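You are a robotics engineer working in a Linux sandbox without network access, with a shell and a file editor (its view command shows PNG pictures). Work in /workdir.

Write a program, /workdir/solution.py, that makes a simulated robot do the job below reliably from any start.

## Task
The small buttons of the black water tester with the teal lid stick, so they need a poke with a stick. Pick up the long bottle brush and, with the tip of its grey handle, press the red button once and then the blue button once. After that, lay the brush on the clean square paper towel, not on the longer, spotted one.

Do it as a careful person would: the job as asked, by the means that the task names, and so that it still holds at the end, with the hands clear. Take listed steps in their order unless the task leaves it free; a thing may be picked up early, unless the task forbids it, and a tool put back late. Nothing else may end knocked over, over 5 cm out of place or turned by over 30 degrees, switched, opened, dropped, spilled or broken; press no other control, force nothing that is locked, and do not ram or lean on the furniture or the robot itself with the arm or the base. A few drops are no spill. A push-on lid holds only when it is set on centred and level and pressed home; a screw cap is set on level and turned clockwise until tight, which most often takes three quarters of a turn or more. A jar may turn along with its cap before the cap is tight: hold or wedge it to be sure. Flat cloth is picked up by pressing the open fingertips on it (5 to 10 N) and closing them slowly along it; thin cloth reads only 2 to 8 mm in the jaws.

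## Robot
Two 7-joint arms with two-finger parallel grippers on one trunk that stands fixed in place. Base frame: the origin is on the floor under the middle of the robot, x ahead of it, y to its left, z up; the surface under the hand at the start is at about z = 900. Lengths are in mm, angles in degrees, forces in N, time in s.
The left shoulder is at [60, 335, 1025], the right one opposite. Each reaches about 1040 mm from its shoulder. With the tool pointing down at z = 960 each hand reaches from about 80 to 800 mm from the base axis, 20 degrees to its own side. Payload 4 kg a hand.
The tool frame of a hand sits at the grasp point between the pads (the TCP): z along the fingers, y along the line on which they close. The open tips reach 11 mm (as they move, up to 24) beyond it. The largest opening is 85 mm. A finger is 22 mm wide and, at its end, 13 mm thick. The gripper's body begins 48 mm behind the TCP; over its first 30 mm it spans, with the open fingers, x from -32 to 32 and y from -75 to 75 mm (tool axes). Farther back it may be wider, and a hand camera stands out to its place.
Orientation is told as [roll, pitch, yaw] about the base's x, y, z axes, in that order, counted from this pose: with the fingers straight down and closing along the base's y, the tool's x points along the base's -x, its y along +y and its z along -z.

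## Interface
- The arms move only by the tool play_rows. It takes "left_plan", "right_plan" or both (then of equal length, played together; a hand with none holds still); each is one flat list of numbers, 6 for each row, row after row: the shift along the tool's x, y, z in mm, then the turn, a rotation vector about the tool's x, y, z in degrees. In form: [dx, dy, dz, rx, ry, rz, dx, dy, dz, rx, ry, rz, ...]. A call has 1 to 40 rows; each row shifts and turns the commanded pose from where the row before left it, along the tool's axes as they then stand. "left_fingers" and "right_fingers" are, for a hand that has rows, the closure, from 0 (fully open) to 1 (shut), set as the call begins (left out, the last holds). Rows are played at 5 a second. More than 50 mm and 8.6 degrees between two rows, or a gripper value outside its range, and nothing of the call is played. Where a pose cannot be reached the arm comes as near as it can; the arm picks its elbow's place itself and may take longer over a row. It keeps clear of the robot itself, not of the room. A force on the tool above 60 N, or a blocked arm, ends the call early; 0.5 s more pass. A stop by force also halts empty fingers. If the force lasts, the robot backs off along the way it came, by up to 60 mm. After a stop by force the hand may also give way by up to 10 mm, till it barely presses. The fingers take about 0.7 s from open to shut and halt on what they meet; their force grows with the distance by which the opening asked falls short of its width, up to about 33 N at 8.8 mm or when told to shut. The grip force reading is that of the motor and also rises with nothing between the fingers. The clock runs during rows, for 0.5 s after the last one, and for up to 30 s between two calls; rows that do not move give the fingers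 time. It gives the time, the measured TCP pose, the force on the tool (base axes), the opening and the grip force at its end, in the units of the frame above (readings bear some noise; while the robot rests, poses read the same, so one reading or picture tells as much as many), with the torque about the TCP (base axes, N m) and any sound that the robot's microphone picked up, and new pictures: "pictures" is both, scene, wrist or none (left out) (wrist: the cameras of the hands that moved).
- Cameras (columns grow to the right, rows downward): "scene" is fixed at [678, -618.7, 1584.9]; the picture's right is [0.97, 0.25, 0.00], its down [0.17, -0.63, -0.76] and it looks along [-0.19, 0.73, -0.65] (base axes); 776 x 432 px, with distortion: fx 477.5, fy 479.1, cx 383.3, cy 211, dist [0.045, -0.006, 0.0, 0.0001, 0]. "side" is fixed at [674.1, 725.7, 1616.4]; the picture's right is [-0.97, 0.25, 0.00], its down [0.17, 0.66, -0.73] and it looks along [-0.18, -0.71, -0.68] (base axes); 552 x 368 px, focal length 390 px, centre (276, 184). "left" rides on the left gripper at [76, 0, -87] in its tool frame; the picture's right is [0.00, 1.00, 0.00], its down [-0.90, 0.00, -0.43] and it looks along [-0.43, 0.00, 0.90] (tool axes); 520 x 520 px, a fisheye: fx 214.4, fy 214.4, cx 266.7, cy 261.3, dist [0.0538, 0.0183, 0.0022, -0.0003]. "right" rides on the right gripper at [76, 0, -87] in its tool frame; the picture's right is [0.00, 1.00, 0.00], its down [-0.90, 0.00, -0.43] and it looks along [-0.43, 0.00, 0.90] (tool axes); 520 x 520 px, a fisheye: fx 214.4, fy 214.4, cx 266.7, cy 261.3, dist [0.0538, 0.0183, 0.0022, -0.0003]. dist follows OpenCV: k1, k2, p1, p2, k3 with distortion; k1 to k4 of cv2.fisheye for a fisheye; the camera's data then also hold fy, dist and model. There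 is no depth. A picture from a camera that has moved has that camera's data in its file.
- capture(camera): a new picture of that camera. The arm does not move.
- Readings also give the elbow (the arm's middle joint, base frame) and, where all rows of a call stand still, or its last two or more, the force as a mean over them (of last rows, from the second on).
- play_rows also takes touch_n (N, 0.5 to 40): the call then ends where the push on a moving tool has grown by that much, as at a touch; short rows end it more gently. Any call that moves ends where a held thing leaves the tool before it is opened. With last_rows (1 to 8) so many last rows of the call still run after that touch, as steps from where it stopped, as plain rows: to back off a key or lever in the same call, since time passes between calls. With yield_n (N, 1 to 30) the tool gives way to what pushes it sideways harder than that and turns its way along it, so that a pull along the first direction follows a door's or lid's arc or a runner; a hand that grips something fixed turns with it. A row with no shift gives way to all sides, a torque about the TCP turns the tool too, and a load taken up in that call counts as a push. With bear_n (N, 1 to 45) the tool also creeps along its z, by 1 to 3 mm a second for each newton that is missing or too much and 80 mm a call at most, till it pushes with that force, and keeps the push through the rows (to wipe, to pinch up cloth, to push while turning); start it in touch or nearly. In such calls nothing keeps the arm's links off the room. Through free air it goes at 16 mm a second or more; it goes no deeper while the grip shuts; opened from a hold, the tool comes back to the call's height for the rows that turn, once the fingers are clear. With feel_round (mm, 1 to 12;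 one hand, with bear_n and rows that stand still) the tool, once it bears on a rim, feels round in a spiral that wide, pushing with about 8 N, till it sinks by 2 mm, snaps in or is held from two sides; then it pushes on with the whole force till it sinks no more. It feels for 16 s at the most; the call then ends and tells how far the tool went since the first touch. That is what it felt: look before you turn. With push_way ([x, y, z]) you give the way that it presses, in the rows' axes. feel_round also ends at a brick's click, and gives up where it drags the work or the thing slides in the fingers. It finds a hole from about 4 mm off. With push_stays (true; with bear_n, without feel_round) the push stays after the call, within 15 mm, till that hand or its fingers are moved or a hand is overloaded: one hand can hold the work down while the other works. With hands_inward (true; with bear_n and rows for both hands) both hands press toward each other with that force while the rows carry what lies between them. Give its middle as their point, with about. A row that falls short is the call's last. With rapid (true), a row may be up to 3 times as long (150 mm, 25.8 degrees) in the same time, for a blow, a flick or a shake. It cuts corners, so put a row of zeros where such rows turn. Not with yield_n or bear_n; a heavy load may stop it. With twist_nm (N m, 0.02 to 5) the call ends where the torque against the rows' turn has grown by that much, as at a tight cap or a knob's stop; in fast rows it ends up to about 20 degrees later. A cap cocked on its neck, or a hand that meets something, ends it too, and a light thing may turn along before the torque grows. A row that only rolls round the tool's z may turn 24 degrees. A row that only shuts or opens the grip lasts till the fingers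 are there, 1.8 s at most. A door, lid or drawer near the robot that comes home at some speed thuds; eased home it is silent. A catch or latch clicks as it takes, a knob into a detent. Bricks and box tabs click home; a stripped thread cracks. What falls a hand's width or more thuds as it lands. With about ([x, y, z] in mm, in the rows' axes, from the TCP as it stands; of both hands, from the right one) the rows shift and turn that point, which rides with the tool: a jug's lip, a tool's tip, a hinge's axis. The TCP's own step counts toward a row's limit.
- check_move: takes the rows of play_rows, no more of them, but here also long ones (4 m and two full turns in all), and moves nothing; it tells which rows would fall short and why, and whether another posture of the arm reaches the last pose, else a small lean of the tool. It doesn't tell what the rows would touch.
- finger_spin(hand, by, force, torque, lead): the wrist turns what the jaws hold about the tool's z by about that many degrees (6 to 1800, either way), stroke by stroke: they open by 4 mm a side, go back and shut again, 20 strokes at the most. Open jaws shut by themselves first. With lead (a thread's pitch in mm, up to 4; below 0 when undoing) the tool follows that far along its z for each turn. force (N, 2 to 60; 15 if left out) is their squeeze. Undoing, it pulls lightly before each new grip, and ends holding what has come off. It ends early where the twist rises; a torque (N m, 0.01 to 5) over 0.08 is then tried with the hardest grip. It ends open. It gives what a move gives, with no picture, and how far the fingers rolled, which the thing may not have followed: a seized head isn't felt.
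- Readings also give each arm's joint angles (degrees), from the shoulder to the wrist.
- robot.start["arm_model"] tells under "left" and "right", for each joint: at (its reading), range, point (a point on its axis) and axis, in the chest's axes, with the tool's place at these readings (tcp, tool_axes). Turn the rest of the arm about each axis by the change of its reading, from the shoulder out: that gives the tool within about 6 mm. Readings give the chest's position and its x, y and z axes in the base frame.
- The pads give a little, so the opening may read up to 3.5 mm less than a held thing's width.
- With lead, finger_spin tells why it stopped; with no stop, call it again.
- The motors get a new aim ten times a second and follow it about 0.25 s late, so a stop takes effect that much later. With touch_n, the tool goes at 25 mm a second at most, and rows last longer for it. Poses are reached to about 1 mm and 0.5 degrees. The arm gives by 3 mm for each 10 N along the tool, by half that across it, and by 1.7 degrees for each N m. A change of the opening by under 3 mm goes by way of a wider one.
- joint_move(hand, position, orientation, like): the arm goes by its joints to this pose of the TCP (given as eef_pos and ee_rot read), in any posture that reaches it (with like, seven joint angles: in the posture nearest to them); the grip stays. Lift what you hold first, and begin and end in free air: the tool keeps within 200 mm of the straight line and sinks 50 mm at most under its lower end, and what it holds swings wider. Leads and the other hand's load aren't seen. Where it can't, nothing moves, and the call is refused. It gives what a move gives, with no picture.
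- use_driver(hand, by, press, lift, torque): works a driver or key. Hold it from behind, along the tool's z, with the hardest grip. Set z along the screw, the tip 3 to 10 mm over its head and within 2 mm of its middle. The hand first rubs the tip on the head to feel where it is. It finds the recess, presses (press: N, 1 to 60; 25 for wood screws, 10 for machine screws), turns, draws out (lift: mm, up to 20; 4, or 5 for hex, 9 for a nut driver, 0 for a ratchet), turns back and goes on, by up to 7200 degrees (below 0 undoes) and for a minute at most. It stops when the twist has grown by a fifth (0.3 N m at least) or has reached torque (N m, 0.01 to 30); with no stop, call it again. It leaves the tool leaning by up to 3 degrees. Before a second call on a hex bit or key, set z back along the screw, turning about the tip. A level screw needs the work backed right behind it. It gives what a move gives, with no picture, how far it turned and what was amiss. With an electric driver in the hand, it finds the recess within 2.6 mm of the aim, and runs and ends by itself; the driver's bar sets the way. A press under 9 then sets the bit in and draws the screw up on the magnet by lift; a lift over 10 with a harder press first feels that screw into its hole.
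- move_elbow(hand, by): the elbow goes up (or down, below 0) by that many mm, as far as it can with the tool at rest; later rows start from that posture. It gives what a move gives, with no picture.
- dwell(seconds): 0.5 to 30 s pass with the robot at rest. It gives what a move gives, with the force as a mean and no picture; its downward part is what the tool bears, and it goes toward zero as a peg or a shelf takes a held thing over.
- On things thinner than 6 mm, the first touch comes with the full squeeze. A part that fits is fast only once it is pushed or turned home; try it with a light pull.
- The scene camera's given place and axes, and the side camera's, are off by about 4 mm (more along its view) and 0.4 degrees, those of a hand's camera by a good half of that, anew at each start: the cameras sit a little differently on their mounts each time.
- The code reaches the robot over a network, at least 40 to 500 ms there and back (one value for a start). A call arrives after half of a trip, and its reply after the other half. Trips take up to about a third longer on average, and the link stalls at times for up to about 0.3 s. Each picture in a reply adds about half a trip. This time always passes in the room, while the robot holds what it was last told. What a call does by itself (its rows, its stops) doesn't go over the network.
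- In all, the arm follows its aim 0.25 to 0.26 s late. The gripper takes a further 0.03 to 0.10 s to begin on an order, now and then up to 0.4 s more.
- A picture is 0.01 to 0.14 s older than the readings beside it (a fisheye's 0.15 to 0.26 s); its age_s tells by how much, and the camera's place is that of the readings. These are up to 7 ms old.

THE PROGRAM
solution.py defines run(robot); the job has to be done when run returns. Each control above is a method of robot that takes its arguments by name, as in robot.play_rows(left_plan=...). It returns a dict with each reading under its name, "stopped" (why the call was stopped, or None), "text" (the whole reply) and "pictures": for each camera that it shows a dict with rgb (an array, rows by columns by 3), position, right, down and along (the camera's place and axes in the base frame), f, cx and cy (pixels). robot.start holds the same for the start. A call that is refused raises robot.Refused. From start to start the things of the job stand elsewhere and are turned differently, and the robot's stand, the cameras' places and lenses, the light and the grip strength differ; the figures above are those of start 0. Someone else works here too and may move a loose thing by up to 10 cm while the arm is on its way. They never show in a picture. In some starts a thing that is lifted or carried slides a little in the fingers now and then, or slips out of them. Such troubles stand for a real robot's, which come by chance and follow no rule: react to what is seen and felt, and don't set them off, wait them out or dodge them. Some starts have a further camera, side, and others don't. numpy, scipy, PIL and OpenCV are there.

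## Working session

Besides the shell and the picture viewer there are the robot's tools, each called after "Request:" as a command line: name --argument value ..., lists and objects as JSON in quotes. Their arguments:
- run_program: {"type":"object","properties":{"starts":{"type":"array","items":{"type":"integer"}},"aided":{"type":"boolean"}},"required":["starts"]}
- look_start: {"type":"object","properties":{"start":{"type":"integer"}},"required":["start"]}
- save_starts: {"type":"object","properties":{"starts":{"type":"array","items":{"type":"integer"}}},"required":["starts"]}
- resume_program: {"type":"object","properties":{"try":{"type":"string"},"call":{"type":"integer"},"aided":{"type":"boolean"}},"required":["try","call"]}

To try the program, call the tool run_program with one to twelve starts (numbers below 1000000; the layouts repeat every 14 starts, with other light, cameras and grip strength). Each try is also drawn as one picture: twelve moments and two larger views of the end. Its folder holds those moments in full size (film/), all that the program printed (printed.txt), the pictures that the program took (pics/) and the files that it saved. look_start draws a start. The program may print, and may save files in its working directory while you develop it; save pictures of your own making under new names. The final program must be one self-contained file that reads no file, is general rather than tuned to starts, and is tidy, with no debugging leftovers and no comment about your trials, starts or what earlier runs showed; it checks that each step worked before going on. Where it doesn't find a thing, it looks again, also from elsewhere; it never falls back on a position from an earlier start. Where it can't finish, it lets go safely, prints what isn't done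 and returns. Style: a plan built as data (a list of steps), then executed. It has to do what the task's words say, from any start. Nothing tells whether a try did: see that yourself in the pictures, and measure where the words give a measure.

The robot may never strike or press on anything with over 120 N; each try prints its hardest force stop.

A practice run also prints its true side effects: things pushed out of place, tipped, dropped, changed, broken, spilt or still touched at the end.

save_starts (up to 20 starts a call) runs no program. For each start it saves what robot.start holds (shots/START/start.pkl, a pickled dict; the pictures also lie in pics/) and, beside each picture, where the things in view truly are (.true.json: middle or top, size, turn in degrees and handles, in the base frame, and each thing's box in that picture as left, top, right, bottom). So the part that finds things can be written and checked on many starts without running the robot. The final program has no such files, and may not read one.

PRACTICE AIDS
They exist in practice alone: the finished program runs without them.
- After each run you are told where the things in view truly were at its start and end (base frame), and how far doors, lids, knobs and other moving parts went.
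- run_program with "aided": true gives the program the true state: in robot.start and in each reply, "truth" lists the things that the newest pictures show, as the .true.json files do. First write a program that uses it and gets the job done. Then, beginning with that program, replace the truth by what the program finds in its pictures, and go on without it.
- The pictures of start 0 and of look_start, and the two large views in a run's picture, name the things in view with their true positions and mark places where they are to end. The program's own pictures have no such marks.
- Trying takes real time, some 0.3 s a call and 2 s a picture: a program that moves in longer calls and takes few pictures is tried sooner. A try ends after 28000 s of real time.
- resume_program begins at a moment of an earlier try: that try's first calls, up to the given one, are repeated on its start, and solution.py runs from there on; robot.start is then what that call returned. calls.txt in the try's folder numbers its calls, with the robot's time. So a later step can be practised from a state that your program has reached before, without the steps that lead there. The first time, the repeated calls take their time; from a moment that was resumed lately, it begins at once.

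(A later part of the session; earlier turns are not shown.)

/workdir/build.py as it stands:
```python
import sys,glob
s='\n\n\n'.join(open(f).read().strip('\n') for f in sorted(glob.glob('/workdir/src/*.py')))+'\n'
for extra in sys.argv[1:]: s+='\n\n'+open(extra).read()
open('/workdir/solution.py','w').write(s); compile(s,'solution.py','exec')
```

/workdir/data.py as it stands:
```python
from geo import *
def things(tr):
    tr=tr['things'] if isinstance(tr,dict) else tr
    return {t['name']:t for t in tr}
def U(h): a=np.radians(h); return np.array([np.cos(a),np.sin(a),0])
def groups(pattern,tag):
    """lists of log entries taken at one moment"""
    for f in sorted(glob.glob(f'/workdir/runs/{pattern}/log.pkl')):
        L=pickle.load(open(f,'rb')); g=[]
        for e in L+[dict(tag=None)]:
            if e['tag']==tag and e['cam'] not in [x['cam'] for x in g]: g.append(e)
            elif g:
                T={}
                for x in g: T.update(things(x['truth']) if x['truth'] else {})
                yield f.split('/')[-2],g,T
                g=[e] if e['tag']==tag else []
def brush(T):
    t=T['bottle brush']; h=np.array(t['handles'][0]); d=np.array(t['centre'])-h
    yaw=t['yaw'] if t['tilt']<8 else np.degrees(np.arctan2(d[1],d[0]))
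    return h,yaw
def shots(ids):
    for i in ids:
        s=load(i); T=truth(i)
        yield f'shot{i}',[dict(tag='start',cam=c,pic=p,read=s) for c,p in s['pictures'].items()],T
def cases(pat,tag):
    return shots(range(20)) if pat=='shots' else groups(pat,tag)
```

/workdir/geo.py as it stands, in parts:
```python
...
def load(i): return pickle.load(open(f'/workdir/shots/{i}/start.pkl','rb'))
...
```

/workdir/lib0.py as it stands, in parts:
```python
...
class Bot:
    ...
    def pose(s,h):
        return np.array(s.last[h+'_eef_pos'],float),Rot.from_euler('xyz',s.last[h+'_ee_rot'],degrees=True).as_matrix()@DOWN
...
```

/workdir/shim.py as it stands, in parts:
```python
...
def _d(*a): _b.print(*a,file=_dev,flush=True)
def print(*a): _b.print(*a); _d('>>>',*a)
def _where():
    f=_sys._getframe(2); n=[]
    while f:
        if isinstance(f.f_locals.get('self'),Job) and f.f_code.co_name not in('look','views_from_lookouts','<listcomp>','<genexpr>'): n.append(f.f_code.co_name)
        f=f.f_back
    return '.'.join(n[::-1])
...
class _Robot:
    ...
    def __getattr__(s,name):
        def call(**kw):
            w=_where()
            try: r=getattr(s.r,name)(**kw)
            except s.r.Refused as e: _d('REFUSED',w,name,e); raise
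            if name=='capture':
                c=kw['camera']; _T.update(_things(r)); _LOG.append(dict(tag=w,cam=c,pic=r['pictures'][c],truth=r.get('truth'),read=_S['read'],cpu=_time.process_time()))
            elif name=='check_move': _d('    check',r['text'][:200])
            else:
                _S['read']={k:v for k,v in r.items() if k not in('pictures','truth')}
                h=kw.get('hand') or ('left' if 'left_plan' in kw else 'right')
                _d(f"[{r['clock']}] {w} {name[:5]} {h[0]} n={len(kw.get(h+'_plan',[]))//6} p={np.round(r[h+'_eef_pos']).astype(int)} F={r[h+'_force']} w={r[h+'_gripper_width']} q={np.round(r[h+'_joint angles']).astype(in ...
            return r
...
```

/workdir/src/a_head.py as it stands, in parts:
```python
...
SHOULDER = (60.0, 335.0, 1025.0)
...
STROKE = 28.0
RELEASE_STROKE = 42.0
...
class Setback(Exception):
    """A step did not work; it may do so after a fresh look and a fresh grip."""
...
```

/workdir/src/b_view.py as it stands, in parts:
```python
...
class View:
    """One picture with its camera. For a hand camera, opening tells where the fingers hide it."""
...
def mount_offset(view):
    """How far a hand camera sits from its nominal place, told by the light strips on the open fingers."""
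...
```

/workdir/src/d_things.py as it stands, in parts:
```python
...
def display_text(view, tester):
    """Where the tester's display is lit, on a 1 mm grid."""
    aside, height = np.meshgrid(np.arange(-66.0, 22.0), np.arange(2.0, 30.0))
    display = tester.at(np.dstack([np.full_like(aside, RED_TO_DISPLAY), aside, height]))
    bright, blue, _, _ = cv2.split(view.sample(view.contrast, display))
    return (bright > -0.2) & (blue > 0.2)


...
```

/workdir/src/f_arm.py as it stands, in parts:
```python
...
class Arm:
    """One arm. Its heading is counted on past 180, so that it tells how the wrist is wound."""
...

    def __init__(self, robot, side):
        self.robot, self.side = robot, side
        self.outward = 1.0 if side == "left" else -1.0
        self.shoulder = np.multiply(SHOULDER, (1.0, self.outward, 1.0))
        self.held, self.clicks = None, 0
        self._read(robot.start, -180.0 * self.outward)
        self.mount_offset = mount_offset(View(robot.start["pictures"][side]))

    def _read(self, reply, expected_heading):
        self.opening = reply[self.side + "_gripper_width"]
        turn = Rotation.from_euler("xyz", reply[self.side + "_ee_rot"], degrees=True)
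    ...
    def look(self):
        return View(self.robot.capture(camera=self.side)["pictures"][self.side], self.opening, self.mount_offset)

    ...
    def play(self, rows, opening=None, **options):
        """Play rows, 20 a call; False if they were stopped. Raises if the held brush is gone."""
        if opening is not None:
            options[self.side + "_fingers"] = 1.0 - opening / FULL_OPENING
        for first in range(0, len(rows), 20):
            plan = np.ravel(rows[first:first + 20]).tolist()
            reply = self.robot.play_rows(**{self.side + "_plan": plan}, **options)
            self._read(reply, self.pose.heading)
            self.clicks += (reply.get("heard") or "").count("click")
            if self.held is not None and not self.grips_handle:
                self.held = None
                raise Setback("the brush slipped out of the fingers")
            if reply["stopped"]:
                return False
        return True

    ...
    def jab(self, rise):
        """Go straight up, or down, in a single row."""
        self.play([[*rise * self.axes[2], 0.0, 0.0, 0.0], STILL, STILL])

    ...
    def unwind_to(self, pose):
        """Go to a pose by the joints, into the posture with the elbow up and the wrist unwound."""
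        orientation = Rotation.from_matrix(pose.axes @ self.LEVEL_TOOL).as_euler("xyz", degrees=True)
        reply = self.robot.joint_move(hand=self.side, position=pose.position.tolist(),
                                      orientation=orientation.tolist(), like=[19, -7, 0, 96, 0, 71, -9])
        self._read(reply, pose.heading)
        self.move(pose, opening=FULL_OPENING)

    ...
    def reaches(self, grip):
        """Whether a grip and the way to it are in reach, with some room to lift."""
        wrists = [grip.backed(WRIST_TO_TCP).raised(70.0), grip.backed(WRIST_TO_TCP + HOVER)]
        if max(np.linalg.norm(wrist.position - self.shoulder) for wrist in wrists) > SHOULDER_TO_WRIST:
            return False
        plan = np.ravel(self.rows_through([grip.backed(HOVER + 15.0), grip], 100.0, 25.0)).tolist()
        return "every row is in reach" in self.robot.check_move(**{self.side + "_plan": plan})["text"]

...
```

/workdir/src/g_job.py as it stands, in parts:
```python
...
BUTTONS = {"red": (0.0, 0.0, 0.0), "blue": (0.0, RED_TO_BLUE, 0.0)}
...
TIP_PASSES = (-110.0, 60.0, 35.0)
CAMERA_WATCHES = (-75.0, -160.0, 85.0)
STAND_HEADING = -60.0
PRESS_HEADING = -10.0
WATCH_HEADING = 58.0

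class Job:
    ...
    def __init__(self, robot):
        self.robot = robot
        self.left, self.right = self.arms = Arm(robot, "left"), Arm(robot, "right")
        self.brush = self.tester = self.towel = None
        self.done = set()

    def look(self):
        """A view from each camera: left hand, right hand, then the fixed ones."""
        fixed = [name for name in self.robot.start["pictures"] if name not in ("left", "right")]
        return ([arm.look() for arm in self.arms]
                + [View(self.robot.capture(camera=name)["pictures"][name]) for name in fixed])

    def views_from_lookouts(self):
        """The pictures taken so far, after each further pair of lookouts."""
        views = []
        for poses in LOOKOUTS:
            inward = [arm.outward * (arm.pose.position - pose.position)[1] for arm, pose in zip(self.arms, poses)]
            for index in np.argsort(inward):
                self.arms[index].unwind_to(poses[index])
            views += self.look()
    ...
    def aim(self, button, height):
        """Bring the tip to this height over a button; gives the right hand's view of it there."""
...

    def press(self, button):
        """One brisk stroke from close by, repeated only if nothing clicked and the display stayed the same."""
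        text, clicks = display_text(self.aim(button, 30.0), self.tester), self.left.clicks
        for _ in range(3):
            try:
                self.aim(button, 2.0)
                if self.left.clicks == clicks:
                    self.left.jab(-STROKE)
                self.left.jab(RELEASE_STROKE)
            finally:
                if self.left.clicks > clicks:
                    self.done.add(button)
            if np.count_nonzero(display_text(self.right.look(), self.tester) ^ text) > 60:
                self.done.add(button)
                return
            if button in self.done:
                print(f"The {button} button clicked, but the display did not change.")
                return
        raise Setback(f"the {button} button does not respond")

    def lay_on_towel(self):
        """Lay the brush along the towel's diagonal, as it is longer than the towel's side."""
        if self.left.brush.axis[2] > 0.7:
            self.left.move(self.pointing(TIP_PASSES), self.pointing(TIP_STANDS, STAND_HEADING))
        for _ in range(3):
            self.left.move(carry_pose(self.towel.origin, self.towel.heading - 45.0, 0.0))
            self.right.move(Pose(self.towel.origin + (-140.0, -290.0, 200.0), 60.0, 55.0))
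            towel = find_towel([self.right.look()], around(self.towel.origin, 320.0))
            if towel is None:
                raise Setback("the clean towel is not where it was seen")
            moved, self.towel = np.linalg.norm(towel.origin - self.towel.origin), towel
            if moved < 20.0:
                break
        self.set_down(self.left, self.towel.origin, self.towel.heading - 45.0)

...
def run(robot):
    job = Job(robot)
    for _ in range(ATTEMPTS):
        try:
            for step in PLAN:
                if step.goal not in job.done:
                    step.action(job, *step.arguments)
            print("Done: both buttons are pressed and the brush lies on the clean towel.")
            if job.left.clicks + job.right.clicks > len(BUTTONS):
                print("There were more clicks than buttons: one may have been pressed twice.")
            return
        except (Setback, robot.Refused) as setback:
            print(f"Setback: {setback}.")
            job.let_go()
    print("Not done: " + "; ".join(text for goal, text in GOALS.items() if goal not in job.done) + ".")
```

```bash
cd /workdir; cat x3.py; cat r3.py; cat v.py; python - <<'E'
import pickle
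m=pickle.load(open('shots/0/start.pkl','rb'))['arm_model']['left']
for k,v in m.items(): print(k,v)
E
grep -h "face_tester play_ l\|lay_on_towel play_ l" runs/029_*/dev.txt | cut -c1-150 | head -70
```

```text
def run(robot):
    job=Job(robot); out=[]
    for _ in range(5):
        try: job.survey(); job.take_brush(); job.face_tester(); job.aim('red',30.); break
        except Setback as e: job.let_go()
    L=job.left; rng=np.random.default_rng(int(abs(job.tester.origin[0]*1e4)))
    def look():
        r=robot.capture(camera='right'); tr=r['truth']; tr=tr['things'] if isinstance(tr,dict) else tr
        t=[t for t in tr if t['name']=='bottle brush'][0]; v=View(r['pictures']['right'],85,job.right.mount_offset)
        return int(display_text(v,job.tester).sum()>60),t['handles'][0][2]-55-L.pose.position[2],v
    try:
        s,dz,v=look()
        for i in range(180):
            h=rng.uniform(-2,6); st=(18,25,32)[i%3]
            if i%6==0:
                seen=fit_held(v,L.brush,L.axes[:,1])
                if seen.score>.6: L.hold(seen)
            c0=L.clicks
            g=job.pointing((0,0,h)); g.position[2]=969+h-dz
            L.move(g,pace=25.); h=L.pose.position[2]+dz-969; z0=L.pose.position[2]; hv=L.brush.tip[2]-969
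            u=np.r_[L.axes[2],0,0,0]
            r=robot.play_rows(left_plan=np.ravel([-st*u,STILL,STILL]).tolist()); c1=(r.get('heard') or '').count('click'); L._read(r,L.pose.heading); z1=L.pose.position[2]
            L.play([42*u]); b,dz,v=look()
            out.append((h,st,b!=s,c1,L.clicks-c0,r['left_force'][2],z0-z1,L.opening,hv)); s=b
    except Setback as e: print(e)
    np.savetxt('res.txt',out,'%.1f'); print(len(out))
import numpy as np,glob,sys
A=[]
for f in sorted(sum((glob.glob(f'runs/{r}_*/res.txt') for r in sys.argv[1:]),[])):
    a=np.loadtxt(f); gap=a[:,6]-3-a[:,5]/17; ok=(abs(gap-a[:,0]-2.5)<3.5)&(a[:,5]>2)
    a=np.c_[a,gap]; bad=(a[:,2]==0)|(a[:,3]!=1)|(a[:,4]!=0)
    print(f,len(a),ok.sum(),'w',a[0,7],a[-1,7],'gap-h',np.percentile((gap-a[:,0])[:40],[10,50,90]).round(1),'gap-hv',np.percentile((gap-a[:,8])[:40],[10,50,90]).round(1))
    print('   ',[(int(i),*a[i,1:5].astype(int).tolist(),round(float(gap[i]),1)) for i in np.nonzero(bad&ok)[0]])
    A.append(a[ok])
a=np.vstack(A); bad=(a[:,2]==0)|(a[:,3]!=1)|(a[:,4]!=0)
for st in np.unique(a[:,1]):
    m=a[:,1]==st; print(st,'F',np.percentile(a[m,5],[0,50,100]),' '.join(f'{h}:{bad[k].sum()}/{k.sum()}' for h in range(-2,16,2) for k in [m&(a[:,-1]>=h)&(a[:,-1]<h+2)] if k.any()))
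import sys
from data import *
run=sys.argv[1]; L=pickle.load(open(f'/workdir/runs/{run}/log.pkl','rb'))
ims=[]
for i in map(int,sys.argv[2:]):
    a=L[i]['pic']['rgb']; a=cv2.resize(a,(520*a.shape[1]//a.shape[0],520)).copy(); cv2.putText(a,f"{i} {L[i]['tag']} {L[i]['cam']}",(3,18),0,.6,(255,255,0),1); ims.append(a)
save('z.png',np.hstack(ims))
at [4.07, 3.53, -10.27, 79.18, 0.63, 97.36, 165.77]
range [[-175.0, 175.0], [-126.0, 126.0], [-175.0, 175.0], [2.0, 145.0], [-175.0, 175.0], [-117.0, 117.0], [-175.0, 175.0]]
point [[60.0, 330.0, -128.4], [60.4, 335.4, 0.0], [73.7, 340.8, 210.0], [85.1, 333.7, 420.0], [283.9, 276.7, 446.8], [385.6, 250.6, 460.3], [385.6, 250.5, 292.9]]
axis [[0.0, 0.0, -1.0], [0.071, 0.9975, 0.0], [0.0614, -0.0044, 0.9981], [0.2475, 0.9688, -0.011], [0.9613, -0.2441, 0.128], [0.2461, 0.9692, 0.0], [0.0, 0.0, -1.0]]
slides [False, False, False, False, False, False, False]
tcp [385.6, 250.5, 150.8]
tool_axes [[-1.0, 0.0003, 0.0], [0.0003, 1.0, 0.0], [0.0, 0.0, -1.0]]
[61.4] face_tester play_ l n=11 p=[ 571  286 1007] F=[0.3, -0.1, -0.4] w=24.4 q=[-73  80 -94 110  36  29  46] e=[ 174  728 1106]  
[68.3] face_tester play_ l n=8 p=[ 706  165 1070] F=[0.4, -0.3, -0.5] w=24.4 q=[ -1  26 -25 114 -30 -31  32] e=[ 240  340 1406]  
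[89.3] lay_on_towel play_ l n=11 p=[ 571  281 1011] F=[0.1, 0.5, 0.0] w=24.4 q=[-72  75 -89 110  21  26  60] e=[ 171  718 1142]  
[92.0] lay_on_towel play_ l n=11 p=[ 436  478 1006] F=[-0.5, 0.2, -0.6] w=24.4 q=[-66  31 -69  94  30  76  40] e=[ 140  524 1390]  
[60.1] face_tester play_ l n=11 p=[ 574  291 1012] F=[0.0, 0.4, -0.6] w=23.7 q=[-34  34  -5 109 -76  71 140] e=[ 255  468 1370]  
[67.7] face_tester play_ l n=8 p=[ 708  167 1076] F=[-0.2, -0.9, 0.1] w=23.7 q=[  34   23   23  114 -174   25  166] e=[ 203  240 1412]  
[88.2] lay_on_towel play_ l n=11 p=[ 578  290 1015] F=[-1.1, 0.1, -1.7] w=23.7 q=[ -6  43  37 109 -91 102 148] e=[ 347  367 1330]  
[91.4] lay_on_towel play_ l n=12 p=[ 438  473 1005] F=[0.5, 0.3, -0.2] w=23.3 q=[ 28  27  73  98 -26  75  98] e=[ 236  246 1396]  
[57.7] face_tester play_ l n=10 p=[ 622  237 1014] F=[0.8, 0.0, -0.1] w=24.4 q=[-60  65 -85 101  23  28  50] e=[ 243  661 1208]  
[64.7] face_tester play_ l n=8 p=[ 757  118 1080] F=[0.1, -0.5, -0.9] w=24.4 q=[ 32  28  17  95 -40  -3  30] e=[ 231  232 1398]  
[84.8] lay_on_towel play_ l n=11 p=[ 625  238 1007] F=[-0.2, -0.5, -1.2] w=24.4 q=[-59  65 -82 100  17  29  57] e=[ 240  662 1208]  
[87.5] lay_on_towel play_ l n=10 p=[ 486  425 1005] F=[0.1, 0.3, 0.5] w=24.4 q=[-50  30 -58  89  27  75  36] e=[ 189  493 1391]  
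[58.2] face_tester play_ l n=11 p=[ 569  226 1012] F=[0.7, 0.1, -0.6] w=24.4 q=[-52  40 -43 115 -73  44 139] e=[ 217  543 1354]  
[67.7] face_tester play_ l n=8 p=[ 712  119 1080] F=[0.9, -0.3, -0.5] w=24.4 q=[-16  38 -59 108 -49 -47  64] e=[ 305  407 1359]  
[92.7] lay_on_towel play_ l n=11 p=[ 577  239 1015] F=[-0.1, 0.4, -0.6] w=20.1 q=[-68  79 -88 113  17  18  66] e=[ 200  719 1109]  
[95.4] lay_on_towel play_ l n=12 p=[ 458  393 1006] F=[1.6, -0.3, 0.7] w=0.0 q=[-67  27 -71 101  18  63  43] e=[ 123  503 1405]  stopped in row 11 (le
[137.0] lay_on_towel play_ l n=9 p=[ 430  432 1005] F=[0.1, -0.7, -0.3] w=21.2 q=[-19  13  -4 100   1  68  62] e=[ 145  364 1436]  
[57.3] face_tester play_ l n=11 p=[ 518  332 1003] F=[0.5, 1.5, -0.9] w=24.8 q=[ -82   86 -100  113   39   39   46] e=[ 108  749 1059]  
[64.2] face_tester play_ l n=8 p=[ 657  217 1072] F=[0.0, 0.5, -0.3] w=24.8 q=[-18  21 -36 124 -17 -33  24] e=[ 200  382 1419]  
[82.7] lay_on_towel play_ l n=11 p=[ 522  343 1008] F=[0.4, 0.8, -0.5] w=24.9 q=[-83  82 -96 110  26  39  60] e=[ 102  745 1088]  
[85.4] lay_on_towel play_ l n=11 p=[ 385  524 1005] F=[-0.1, -0.6, -0.6] w=24.9 q=[-82  34 -82  99  35  78  42] e=[  79  557 1374]  
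[54.4] face_tester play_ l n=11 p=[ 519  329 1014] F=[-1.1, -1.3, -0.3] w=24.3 q=[-80  52 -66 113 -38  39 116] e=[ 113  654 1290]  
[62.0] face_tester play_ l n=8 p=[ 657  216 1078] F=[-0.3, -0.1, -0.8] w=24.3 q=[-42  51 -89 123 -46 -58  78] e=[ 294  556 1291]  
[83.4] lay_on_towel play_ l n=11 p=[ 525  338 1011] F=[-0.5, 0.1, -0.9] w=24.3 q=[-81  61 -76 109 -16  38  97] e=[ 104  694 1234]  
[86.4] lay_on_towel play_ l n=11 p=[ 386  519 1007] F=[-0.5, -0.5, -0.3] w=24.3 q=[-70  19 -52 100  16  69  62] e=[ 100  455 1423]  
[97.0] face_tester play_ l n=11 p=[ 570  286 1015] F=[-0.2, 1.1, -0.6] w=24.4 q=[-65  47 -55 109 -52  41 124] e=[ 184  611 1312]  
[107.2] face_tester play_ l n=8 p=[ 709  167 1080] F=[-0.1, 0.1, 0.0] w=24.4 q=[-21  33 -54 112 -41 -38  55] e=[ 270  417 1380]  
[137.1] lay_on_towel play_ l n=11 p=[ 576  292 1012] F=[-0.6, 0.3, -1.2] w=24.0 q=[-72  71 -84 106   5  29  76] e=[ 171  710 1165]  
[140.2] lay_on_towel play_ l n=11 p=[ 436  472 1005] F=[0.5, -0.3, 0.4] w=24.0 q=[-62  26 -60  95  23  73  45] e=[ 138  492 1405]  
[102.8] face_tester play_ l n=11 p=[ 572  235 1018] F=[0.2, 1.1, -1.5] w=24.0 q=[-42  34 -28 113 -76  55 139] e=[ 228  491 1376]  
[112.7] face_tester play_ l n=8 p=[ 708  120 1083] F=[0.6, -0.5, -0.2] w=24.0 q=[-15  36 -57 109 -48 -45  62] e=[ 297  400 1367]  
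[132.4] lay_on_towel play_ l n=11 p=[ 574  241 1012] F=[-0.2, 0.5, -0.9] w=24.0 q=[-68  72 -85 112   7  20  72] e=[ 200  704 1159]  
[135.2] lay_on_towel play_ l n=11 p=[ 437  422 1006] F=[0.2, -0.1, -0.7] w=23.7 q=[-56  23 -59  98  21  71  40] e=[ 142  467 1414]  
[73.6] face_tester play_ l n=11 p=[ 623  282 1012] F=[-0.2, -0.1, -0.3] w=24.6 q=[-64  62 -72 100 -21  31  96] e=[ 214  663 1227]  
[80.5] face_tester play_ l n=8 p=[ 760  168 1076] F=[-0.3, 0.7, -1.5] w=24.6 q=[-26  47 -68 103 -46 -44  76] e=[ 329  474 1315]  
[98.0] lay_on_towel play_ l n=11 p=[ 629  293 1010] F=[-0.1, 0.4, -0.6] w=24.6 q=[-65  67 -76  96  -8  34  88] e=[ 214  683 1198]  
[100.9] lay_on_towel play_ l n=11 p=[ 488  474 1005] F=[-0.6, -1.2, -1.4] w=24.6 q=[-46  27 -43  86  19  74  50] e=[ 187  472 1400]  
[60.5] face_tester play_ l n=11 p=[ 523  288 1009] F=[0.2, 0.0, 0.3] w=24.5 q=[-78  82 -98 116  39  31  43] e=[ 136  740 1092]  
[68.0] face_tester play_ l n=8 p=[ 652  169 1074] F=[0.5, -0.5, -0.4] w=24.5 q=[ -4  20 -30 122 -30 -35  30] e=[ 205  348 1420]  
[90.3] lay_on_towel play_ l n=11 p=[ 523  288 1012] F=[0.7, -0.1, -1.6] w=24.5 q=[-78  77 -93 116  26  28  56] e=[ 133  736 1124]  
[93.2] lay_on_towel play_ l n=11 p=[ 386  475 1004] F=[0.1, 0.6, -0.3] w=24.5 q=[-78  29 -80 102  30  75  39] e=[  88  529 1396]  
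[83.5] face_tester play_ l n=11 p=[ 518  228 1012] F=[1.1, 0.6, -0.6] w=0.0 q=[-71  56 -76 122 -41  19 114] e=[ 160  664 1261] thud 
[128.0] face_tester play_ l n=11 p=[ 522  224 1020] F=[-0.4, -0.2, -0.3] w=17.4 q=[-69  50 -70 122 -58  25 129] e=[ 160  632 1301]  
[135.5] face_tester play_ l n=8 p=[ 654  118 1086] F=[-0.4, -0.1, -0.8] w=17.4 q=[-22  60 -94 116 -49 -81  83] e=[ 390  473 1243]  
[159.5] lay_on_towel play_ l n=11 p=[ 523  230 1011] F=[-0.3, 0.5, -1.3] w=17.4 q=[-71  59 -76 122 -44  18 120] e=[ 164  669 1250]  
[162.3] lay_on_towel play_ l n=11 p=[ 381  418 1004] F=[0.3, 0.0, 0.0] w=17.4 q=[-56  10 -46 107   8  66  55] e=[  94  396 1440]  
[57.6] face_tester play_ l n=11 p=[ 572  236 1006] F=[-0.2, 0.0, -1.7] w=24.2 q=[-62  50 -61 114 -57  30 129] e=[ 202  614 1300]  
[169.2] face_tester play_ l n=11 p=[ 574  236 1015] F=[0.0, 0.1, -0.3] w=24.3 q=[-64  54 -67 113 -48  27 120] e=[ 200  634 1281]  
[176.2] face_tester play_ l n=8 p=[ 707  118 1077] F=[0.2, 0.3, 0.1] w=24.3 q=[-22  56 -84 109 -47 -66  82] e=[ 378  474 1263]  
[196.7] lay_on_towel play_ l n=11 p=[ 574  240 1012] F=[0.2, -0.2, -0.5] w=23.7 q=[-66  60 -74 112 -28  23 104] e=[ 198  669 1238]  
[199.5] lay_on_towel play_ l n=11 p=[ 438  424 1005] F=[0.1, 0.1, -1.3] w=23.7 q=[-44  18 -39  98  12  69  50] e=[ 147  422 1426]  
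```

```bash
cd /workdir; rm -rf src_bak2; cp -r src src_bak2; python - <<'E'
import re
p='src/f_arm.py'; s=open(p).read()
s=s.replace('''    def __init__(self, robot, side):
        self.robot, self.side = robot, side
        self.outward = 1.0 if side == "left" else -1.0
        self.shoulder = np.multiply(SHOULDER, (1.0, self.outward, 1.0))
        self.held, self.clicks = None, 0
        self._read(robot.start, -180.0 * self.outward)
        self.mount_offset = mount_offset(View(robot.start["pictures"][side]))

    def _read(self, reply, expected_heading):
''','''    def __init__(self, call, side, start):
        self.call, self.side, self.held = call, side, None
        self.outward = 1.0 if side == "left" else -1.0
        self.shoulder = np.multiply(SHOULDER, (1.0, self.outward, 1.0))
        self.read(start, -180.0 * self.outward)
        self.mount_offset = mount_offset(View(start["pictures"][side]))

    def read(self, reply, expected_heading):
''')
s=s.replace('''View(self.robot.capture(camera=self.side)["pictures"][self.side], self.opening, self.mount_offset)''','''View(self.call("capture", camera=self.side)["pictures"][self.side], self.opening, self.mount_offset)''')
s=s.replace('''        """Play rows, 20 a call; False if they were stopped. Raises if the held brush is gone."""''','''        """Play rows, 20 a call; False if they were stopped."""''')
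s=s.replace('''            reply = self.robot.play_rows(**{self.side + "_plan": plan}, **options)
            self._read(reply, self.pose.heading)
            self.clicks += (reply.get("heard") or "").count("click")
            if self.held is not None and not self.grips_handle:
                self.held = None
                raise Setback("the brush slipped out of the fingers")
            if reply["stopped"]:
''','''            if self.call("play_rows", **{self.side + "_plan": plan}, **options)["stopped"]:
''')
s=s.replace('''        reply = self.robot.joint_move(hand=self.side, position=pose.position.tolist(),
                                      orientation=orientation.tolist(), like=[19, -7, 0, 96, 0, 71, -9])
        self._read(reply, pose.heading)
''','''        reply = self.call("joint_move", hand=self.side, position=pose.position.tolist(),
                          orientation=orientation.tolist(), like=[19, -7, 0, 96, 0, 71, -9])
        self.read(reply, pose.heading)
''')
s=s.replace('''self.robot.check_move(**{self.side + "_plan": plan})["text"]''','''self.call("check_move", **{self.side + "_plan": plan})["text"]''')
open(p,'w').write(s)
p='src/g_job.py'; s=open(p).read()
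s=s.replace('''        self.robot = robot
        self.left, self.right = self.arms = Arm(robot, "left"), Arm(robot, "right")
        self.brush = self.tester = self.towel = None
        self.done = set()
''','''        self.robot = robot
        self.left, self.right = self.arms = [Arm(self.call, side, robot.start) for side in ("left", "right")]
        self.brush = self.tester = self.towel = None
        self.clicks, self.done = 0, set()

    def call(self, control, **arguments):
        """Use one of the robot's controls, take in its readings, and see that a held brush is still there."""
        reply = getattr(self.robot, control)(**arguments)
        self.clicks += (reply.get("heard") or "").count("click")
        if "left_eef_pos" in reply:
            for arm in self.arms:
                arm.read(reply, arm.pose.heading)
        for arm in self.arms:
            if arm.held is not None and not arm.grips_handle:
                arm.held = None
                raise Setback("the brush slipped out of the fingers")
        return reply
''')
s=s.replace('View(self.robot.capture(camera=name)["pictures"][name])','View(self.call("capture", camera=name)["pictures"][name])')
old=s[s.index('    def press(self, button):'):s.index('    def lay_on_towel(self):')]
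new='''    def press(self, button):
        """One brisk stroke from close by, repeated only if nothing clicked and the display stayed the same."""
        clicks = self.clicks
        try:
            text = display_text(self.aim(button, 30.0), self.tester)
            for _ in range(3):
                self.aim(button, 2.0)
                if self.clicks == clicks:
                    self.left.jab(-STROKE)
                self.left.jab(RELEASE_STROKE)
                if np.count_nonzero(display_text(self.right.look(), self.tester) ^ text) > 60:
                    self.done.add(button)
                    return
                if self.clicks > clicks:
                    print(f"The {button} button clicked, but the display did not change.")
                    return
            raise Setback(f"the {button} button does not respond")
        finally:
            if self.clicks > clicks:
                self.done.add(button)

'''
s=s.replace(old,new)
s=s.replace("job.left.clicks + job.right.clicks > len(BUTTONS)","job.clicks > len(BUTTONS)")
s=s.replace("PRESS_HEADING = -10.0","PRESS_HEADING = -45.0").replace("WATCH_HEADING = 58.0","WATCH_HEADING = 48.0").replace("CAMERA_WATCHES = (-75.0, -160.0, 85.0)","CAMERA_WATCHES = (-100.0, -145.0, 85.0)")
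open(p,'w').write(s)
p='shim.py'; s=open(p).read()
s=s.replace("not in('look','views_from_lookouts'","not in('look','call','views_from_lookouts'")
s=s.replace("            if name=='capture':\n","            if name in('capture','check_move') and name not in _S: _S[name]=1; _d('KEYS',name,list(r))\n            if name=='capture':\n")
open(p,'w').write(s)
E
python build.py shim.py; grep -n "\.robot\b" src/f_arm.py src/g_job.py
```

```text
src/g_job.py:30:        self.robot = robot
src/g_job.py:37:        reply = getattr(self.robot, control)(**arguments)
src/g_job.py:50:        fixed = [name for name in self.robot.start["pictures"] if name not in ("left", "right")]
src/g_job.py:222:        with suppress(Setback, self.robot.Refused):
src/g_job.py:227:            with suppress(Setback, self.robot.Refused):
src/g_job.py:230:            with suppress(Setback, self.robot.Refused):
```

Request:
run_program --starts '[112,113,114,116,120,121]' --aided true

```text
start 112: the program ran to its end; ended at 113 s after 56 calls; force stops 0; side effects: none; picture: runs/030_start112/film.png
truly, at the start (base frame, mm): bottle brush middle [493.0, -115.0, 932.0], turned 119.0 degrees; power button middle [830.0, 105.0, 966.0], slid to -0.0 (shut 0.0, open 3.0); zero button middle [830.0, 148.0, 966.0], slid to -0.0 (shut 0.0, open 3.0); spare paper towel middle [500.0, 400.0, 900.0]; pool thermometer middle [730.0, -156.0, 907.0], turned -70.0 degrees; chlorine tablet middle [682.0, -286.0, 911.0], turned -90.0 degrees; tablet tub middle [710.0, -286.0, 930.0], turned -90.0 degrees; chlorine tablet middle [710.0, -314.0, 911.0], turned -90.0 degrees; read button middle [830.0, 55.0, 966.0], slid to -0.0 (shut 0.0, open 3.0); chlorine tablet middle [738.0, -286.0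, 911.0], turned -90.0 degrees
truly, at the end (base frame, mm): bottle brush middle [502.0, 402.0, 933.0], turned -47.0 degrees; power button middle [830.0, 105.0, 966.0], slid to -0.0 (shut 0.0, open 3.0); zero button middle [830.0, 148.0, 966.0], slid to -0.0 (shut 0.0, open 3.0); spare paper towel middle [501.0, 399.0, 900.0]; chlorine tablet middle [682.0, -286.0, 911.0], turned -90.0 degrees; tablet tub middle [710.0, -286.0, 930.0], turned -90.0 degrees; chlorine tablet middle [710.0, -258.0, 911.0], turned -90.0 degrees; chlorine tablet middle [710.0, -314.0, 911.0], turned -90.0 degrees; pool thermometer middle [730.0, -156.0, 907.0], turned -70.0 degrees
truly, parts that move: power button slides from 0 (shut) to 3 (open) mm: -0 at the start, -0 to 3 on the way, -0 at the end; zero button slides from 0 (shut) to 3 (open) mm: -0 at the start, -0 to 3 on the way, -0 at the end; read button slides from 0 (shut) to 3 (open) mm: -0 at the start, -0 to -0 on the way, -0 at the end; top right test bench drawer slides from 0 (shut) to 655 (open) mm: 0 at the start, 0 to 0 on the way, 0 at the end; second right test bench drawer slides from 0 (shut) to 655 (open) mm: 0 at the start, 0 to 0 on the way, 0 at the end; photometer lid turns from 0 (shut) to 88 (open) degrees: -0 at the start, -0 to -0 on the way, -0 at the end; left test bench cupboard door turns from 0 (shut) to 94 (open) degrees: 0 at the start, 0 to 0 on the way, 0 at the end
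Done: both buttons are pressed and the brush lies on the clean towel.

start 113: the program ran to its end; ended at 126 s after 59 calls; force stops 0; side effects: none; picture: runs/030_start113/film.png
truly, at the start (base frame, mm): bottle brush middle [490.0, 163.0, 932.0], turned 175.0 degrees; power button middle [830.0, 105.0, 966.0], slid to -0.0 (shut 0.0, open 3.0); zero button middle [830.0, 148.0, 966.0], slid to -0.0 (shut 0.0, open 3.0); spare paper towel middle [500.0, 400.0, 900.0]; read button middle [830.0, 55.0, 966.0], slid to -0.0 (shut 0.0, open 3.0); pool thermometer middle [793.0, -100.0, 907.0], turned -70.0 degrees; chlorine tablet middle [745.0, -230.0, 911.0], turned -90.0 degrees; tablet tub middle [773.0, -230.0, 930.0], turned -90.0 degrees; chlorine tablet middle [773.0, -258.0, 911.0], turned -90.0 degrees; top right test bench drawer middle [701.0, -113.0, 769.0], slid to 0.0 (shut 0.0, open 655.0); photometer middle [880.0, 130.0, 957.0], turned -90.0 degrees; spare sample bottle cap middle [913.0, -220.0, 1023.0], turned -84.0 degrees; photometer lid middle [901.0, 190.0, 991.0], turned to -0.0 degrees (shut 0.0, open 88.0)
truly, at the end (base frame, mm): bottle brush middle [504.0, 398.0, 933.0], turned -47.0 degrees; power button middle [830.0, 105.0, 966.0], slid to -0.0 (shut 0.0, open 3.0); zero button middle [830.0, 148.0, 966.0], slid to -0.0 (shut 0.0, open 3.0); spare paper towel middle [500.0, 400.0, 900.0]
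truly, parts that move: power button slides from 0 (shut) to 3 (open) mm: -0 at the start, -0 to 3 on the way, -0 at the end; zero button slides from 0 (shut) to 3 (open) mm: -0 at the start, -0 to 3 on the way, -0 at the end; read button slides from 0 (shut) to 3 (open) mm: -0 at the start, -0 to -0 on the way, -0 at the end; top right test bench drawer slides from 0 (shut) to 655 (open) mm: 0 at the start, 0 to 0 on the way, 0 at the end; photometer lid turns from 0 (shut) to 88 (open) degrees: -0 at the start, -0 to -0 on the way, -0 at the end; left test bench cupboard door turns from 0 (shut) to 94 (open) degrees: 0 at the start, 0 to 0 on the way, 0 at the end
Done: both buttons are pressed and the brush lies on the clean towel.

start 114: the program ran to its end; ended at 109 s after 56 calls; force stops 0; side effects: none; picture: runs/030_start114/film.png
truly, at the start (base frame, mm): bottle brush middle [568.0, -117.0, 932.0], turned 83.0 degrees; power button middle [880.0, 55.0, 966.0], slid to -0.0 (shut 0.0, open 3.0); zero button middle [880.0, 98.0, 966.0], slid to -0.0 (shut 0.0, open 3.0); spare paper towel middle [550.0, 350.0, 900.0]; chlorine comparator middle [728.0, 454.0, 947.0], turned -96.0 degrees
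truly, at the end (base frame, mm): bottle brush middle [550.0, 352.0, 933.0], turned -46.0 degrees; power button middle [880.0, 55.0, 966.0], slid to -0.0 (shut 0.0, open 3.0); zero button middle [880.0, 98.0, 966.0], slid to -0.0 (shut 0.0, open 3.0); spare paper towel middle [550.0, 350.0, 900.0]
truly, parts that move: power button slides from 0 (shut) to 3 (open) mm: -0 at the start, -0 to 3 on the way, -0 at the end; zero button slides from 0 (shut) to 3 (open) mm: -0 at the start, -0 to 3 on the way, -0 at the end; top right test bench drawer slides from 0 (shut) to 655 (open) mm: 0 at the start, 0 to 0 on the way, 0 at the end; read button slides from 0 (shut) to 3 (open) mm: -0 at the start, -0 to -0 on the way, -0 at the end; second right test bench drawer slides from 0 (shut) to 655 (open) mm: 0 at the start, 0 to 0 on the way, 0 at the end; photometer lid turns from 0 (shut) to 88 (open) degrees: -0 at the start, -0 to -0 on the way, -0 at the end; left test bench cupboard door turns from 0 (shut) to 94 (open) degrees: 0 at the start, 0 to 0 on the way, 0 at the end
Done: both buttons are pressed and the brush lies on the clean towel.

start 116: the program ran to its end; ended at 113 s after 58 calls; force stops 0; side effects: none; picture: runs/030_start116/film.png
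truly, at the start (base frame, mm): bottle brush middle [485.0, -58.0, 932.0], turned 115.0 degrees; power button middle [780.0, 155.0, 966.0], slid to -0.0 (shut 0.0, open 3.0); zero button middle [780.0, 198.0, 966.0], slid to -0.0 (shut 0.0, open 3.0); spare paper towel middle [450.0, 450.0, 900.0]; chlorine tablet middle [697.0, -180.0, 911.0], turned -90.0 degrees; chlorine tablet middle [725.0, -152.0, 911.0], turned -90.0 degrees; tablet tub middle [725.0, -180.0, 930.0], turned -90.0 degrees; pool thermometer middle [745.0, -50.0, 907.0], turned -70.0 degrees; chlorine tablet middle [725.0, -208.0, 911.0], turned -90.0 degrees; chlorine tablet middle [753.0, -180.0, 911.0], turned -90.0 degrees; read button middle [780.0, 105.0, 966.0], slid to -0.0 (shut 0.0, open 3.0); top right test bench drawer middle [651.0, -63.0, 769.0], slid to 0.0 (shut 0.0, open 655.0); spare sample bottle cap middle [865.0, -170.0, 1023.0], turned -84.0 degrees
truly, at the end (base frame, mm): bottle brush middle [446.0, 450.0, 933.0], turned -47.0 degrees; power button middle [780.0, 155.0, 966.0], slid to -0.0 (shut 0.0, open 3.0); zero button middle [780.0, 198.0, 966.0], slid to -0.0 (shut 0.0, open 3.0); spare paper towel middle [450.0, 450.0, 900.0]; chlorine tablet middle [697.0, -180.0, 911.0], turned -90.0 degrees; tablet tub middle [725.0, -180.0, 930.0], turned -90.0 degrees; chlorine tablet middle [725.0, -208.0, 911.0], turned -90.0 degrees; chlorine tablet middle [725.0, -152.0, 911.0], turned -90.0 degrees
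truly, parts that move: power button slides from 0 (shut) to 3 (open) mm: -0 at the start, -0 to 3 on the way, -0 at the end; zero button slides from 0 (shut) to 3 (open) mm: -0 at the start, -0 to 3 on the way, -0 at the end; read button slides from 0 (shut) to 3 (open) mm: -0 at the start, -0 to -0 on the way, -0 at the end; top right test bench drawer slides from 0 (shut) to 655 (open) mm: 0 at the start, 0 to 0 on the way, 0 at the end; photometer lid turns from 0 (shut) to 88 (open) degrees: -0 at the start, -0 to -0 on the way, -0 at the end; left test bench cupboard door turns from 0 (shut) to 94 (open) degrees: 0 at the start, 0 to 0 on the way, 0 at the end
Done: both buttons are pressed and the brush lies on the clean towel.

start 120: the program ran to its end; ended at 105 s after 57 calls; force stops 0; side effects: none; picture: runs/030_start120/film.png
truly, at the start (base frame, mm): bottle brush middle [570.0, 185.0, 932.0], turned 11.0 degrees; power button middle [880.0, 105.0, 966.0], slid to -0.0 (shut 0.0, open 3.0); zero button middle [880.0, 148.0, 966.0], slid to -0.0 (shut 0.0, open 3.0); spare paper towel middle [550.0, 400.0, 900.0]
truly, at the end (base frame, mm): bottle brush middle [552.0, 398.0, 933.0], turned -48.0 degrees; power button middle [880.0, 105.0, 966.0], slid to -0.0 (shut 0.0, open 3.0); zero button middle [880.0, 148.0, 966.0], slid to -0.0 (shut 0.0, open 3.0); spare paper towel middle [550.0, 400.0, 900.0]
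truly, parts that move: power button slides from 0 (shut) to 3 (open) mm: -0 at the start, -0 to 3 on the way, -0 at the end; zero button slides from 0 (shut) to 3 (open) mm: -0 at the start, -0 to 3 on the way, -0 at the end; read button slides from 0 (shut) to 3 (open) mm: -0 at the start, -0 to -0 on the way, -0 at the end; photometer lid turns from 0 (shut) to 88 (open) degrees: -0 at the start, -0 to -0 on the way, -0 at the end; top right test bench drawer slides from 0 (shut) to 655 (open) mm: 0 at the start, 0 to 0 on the way, 0 at the end; right test bench cupboard door turns from 0 (shut) to 94 (open) degrees: 0 at the start, 0 to 0 on the way, 0 at the end; left test bench cupboard door turns from 0 (shut) to 94 (open) degrees: 0 at the start, 0 to 0 on the way, 0 at the end
Done: both buttons are pressed and the brush lies on the clean towel.

start 121: the program ran to its end; ended at 119 s after 54 calls; force stops 0; side effects: none; picture: runs/030_start121/film.png
truly, at the start (base frame, mm): bottle brush middle [469.0, -58.0, 932.0], turned 102.0 degrees; power button middle [780.0, 105.0, 966.0], slid to -0.0 (shut 0.0, open 3.0); zero button middle [780.0, 148.0, 966.0], slid to -0.0 (shut 0.0, open 3.0); spare paper towel middle [450.0, 400.0, 900.0]; chlorine tablet middle [589.0, -230.0, 911.0], turned -90.0 degrees; pool thermometer middle [637.0, -100.0, 907.0], turned -70.0 degrees; chlorine tablet middle [617.0, -202.0, 911.0], turned -90.0 degrees; tablet tub middle [617.0, -230.0, 930.0], turned -90.0 degrees; chlorine tablet middle [617.0, -258.0, 911.0], turned -90.0 degrees; chlorine tablet middle [645.0, -230.0, 911.0], turned -90.0 degrees; spare sample bottle cap middle [757.0, -220.0, 1023.0], turned -84.0 degrees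; spare sample bottle middle [757.0, -220.0, 964.0], turned -84.0 degrees; read button middle [780.0, 55.0, 966.0], slid to -0.0 (shut 0.0, open 3.0); top right test bench drawer middle [651.0, -113.0, 769.0], slid to 0.0 (shut 0.0, open 655.0)
truly, at the end (base frame, mm): bottle brush middle [451.0, 395.0, 933.0], turned -47.0 degrees; power button middle [780.0, 105.0, 966.0], slid to -0.0 (shut 0.0, open 3.0); zero button middle [780.0, 148.0, 966.0], slid to -0.0 (shut 0.0, open 3.0); spare paper towel middle [450.0, 400.0, 900.0]; chlorine tablet middle [589.0, -230.0, 911.0], turned -90.0 degrees; tablet tub middle [617.0, -230.0, 930.0], turned -90.0 degrees; chlorine tablet middle [617.0, -202.0, 911.0], turned -90.0 degrees; chlorine tablet middle [617.0, -258.0, 911.0], turned -90.0 degrees; chlorine tablet middle [645.0, -230.0, 911.0], turned -90.0 degrees; pool thermometer middle [637.0, -100.0, 907.0], turned -70.0 degrees; spare sample bottle cap middle [757.0, -220.0, 1023.0], turned -84.0 degrees; spare sample bottle middle [757.0, -220.0, 964.0], turned -84.0 degrees
truly, parts that move: power button slides from 0 (shut) to 3 (open) mm: -0 at the start, -0 to 3 on the way, -0 at the end; zero button slides from 0 (shut) to 3 (open) mm: -0 at the start, -0 to 3 on the way, -0 at the end; read button slides from 0 (shut) to 3 (open) mm: -0 at the start, -0 to -0 on the way, -0 at the end; top right test bench drawer slides from 0 (shut) to 655 (open) mm: 0 at the start, 0 to 0 on the way, 0 at the end; second right test bench drawer slides from 0 (shut) to 655 (open) mm: 0 at the start, 0 to 0 on the way, 0 at the end; photometer lid turns from 0 (shut) to 88 (open) degrees: -0 at the start, -0 to -0 on the way, -0 at the end; left test bench cupboard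 door turns from 0 (shut) to 94 (open) degrees: 0 at the start, 0 to 0 on the way, 0 at the end
Done: both buttons are pressed and the brush lies on the clean towel.
```

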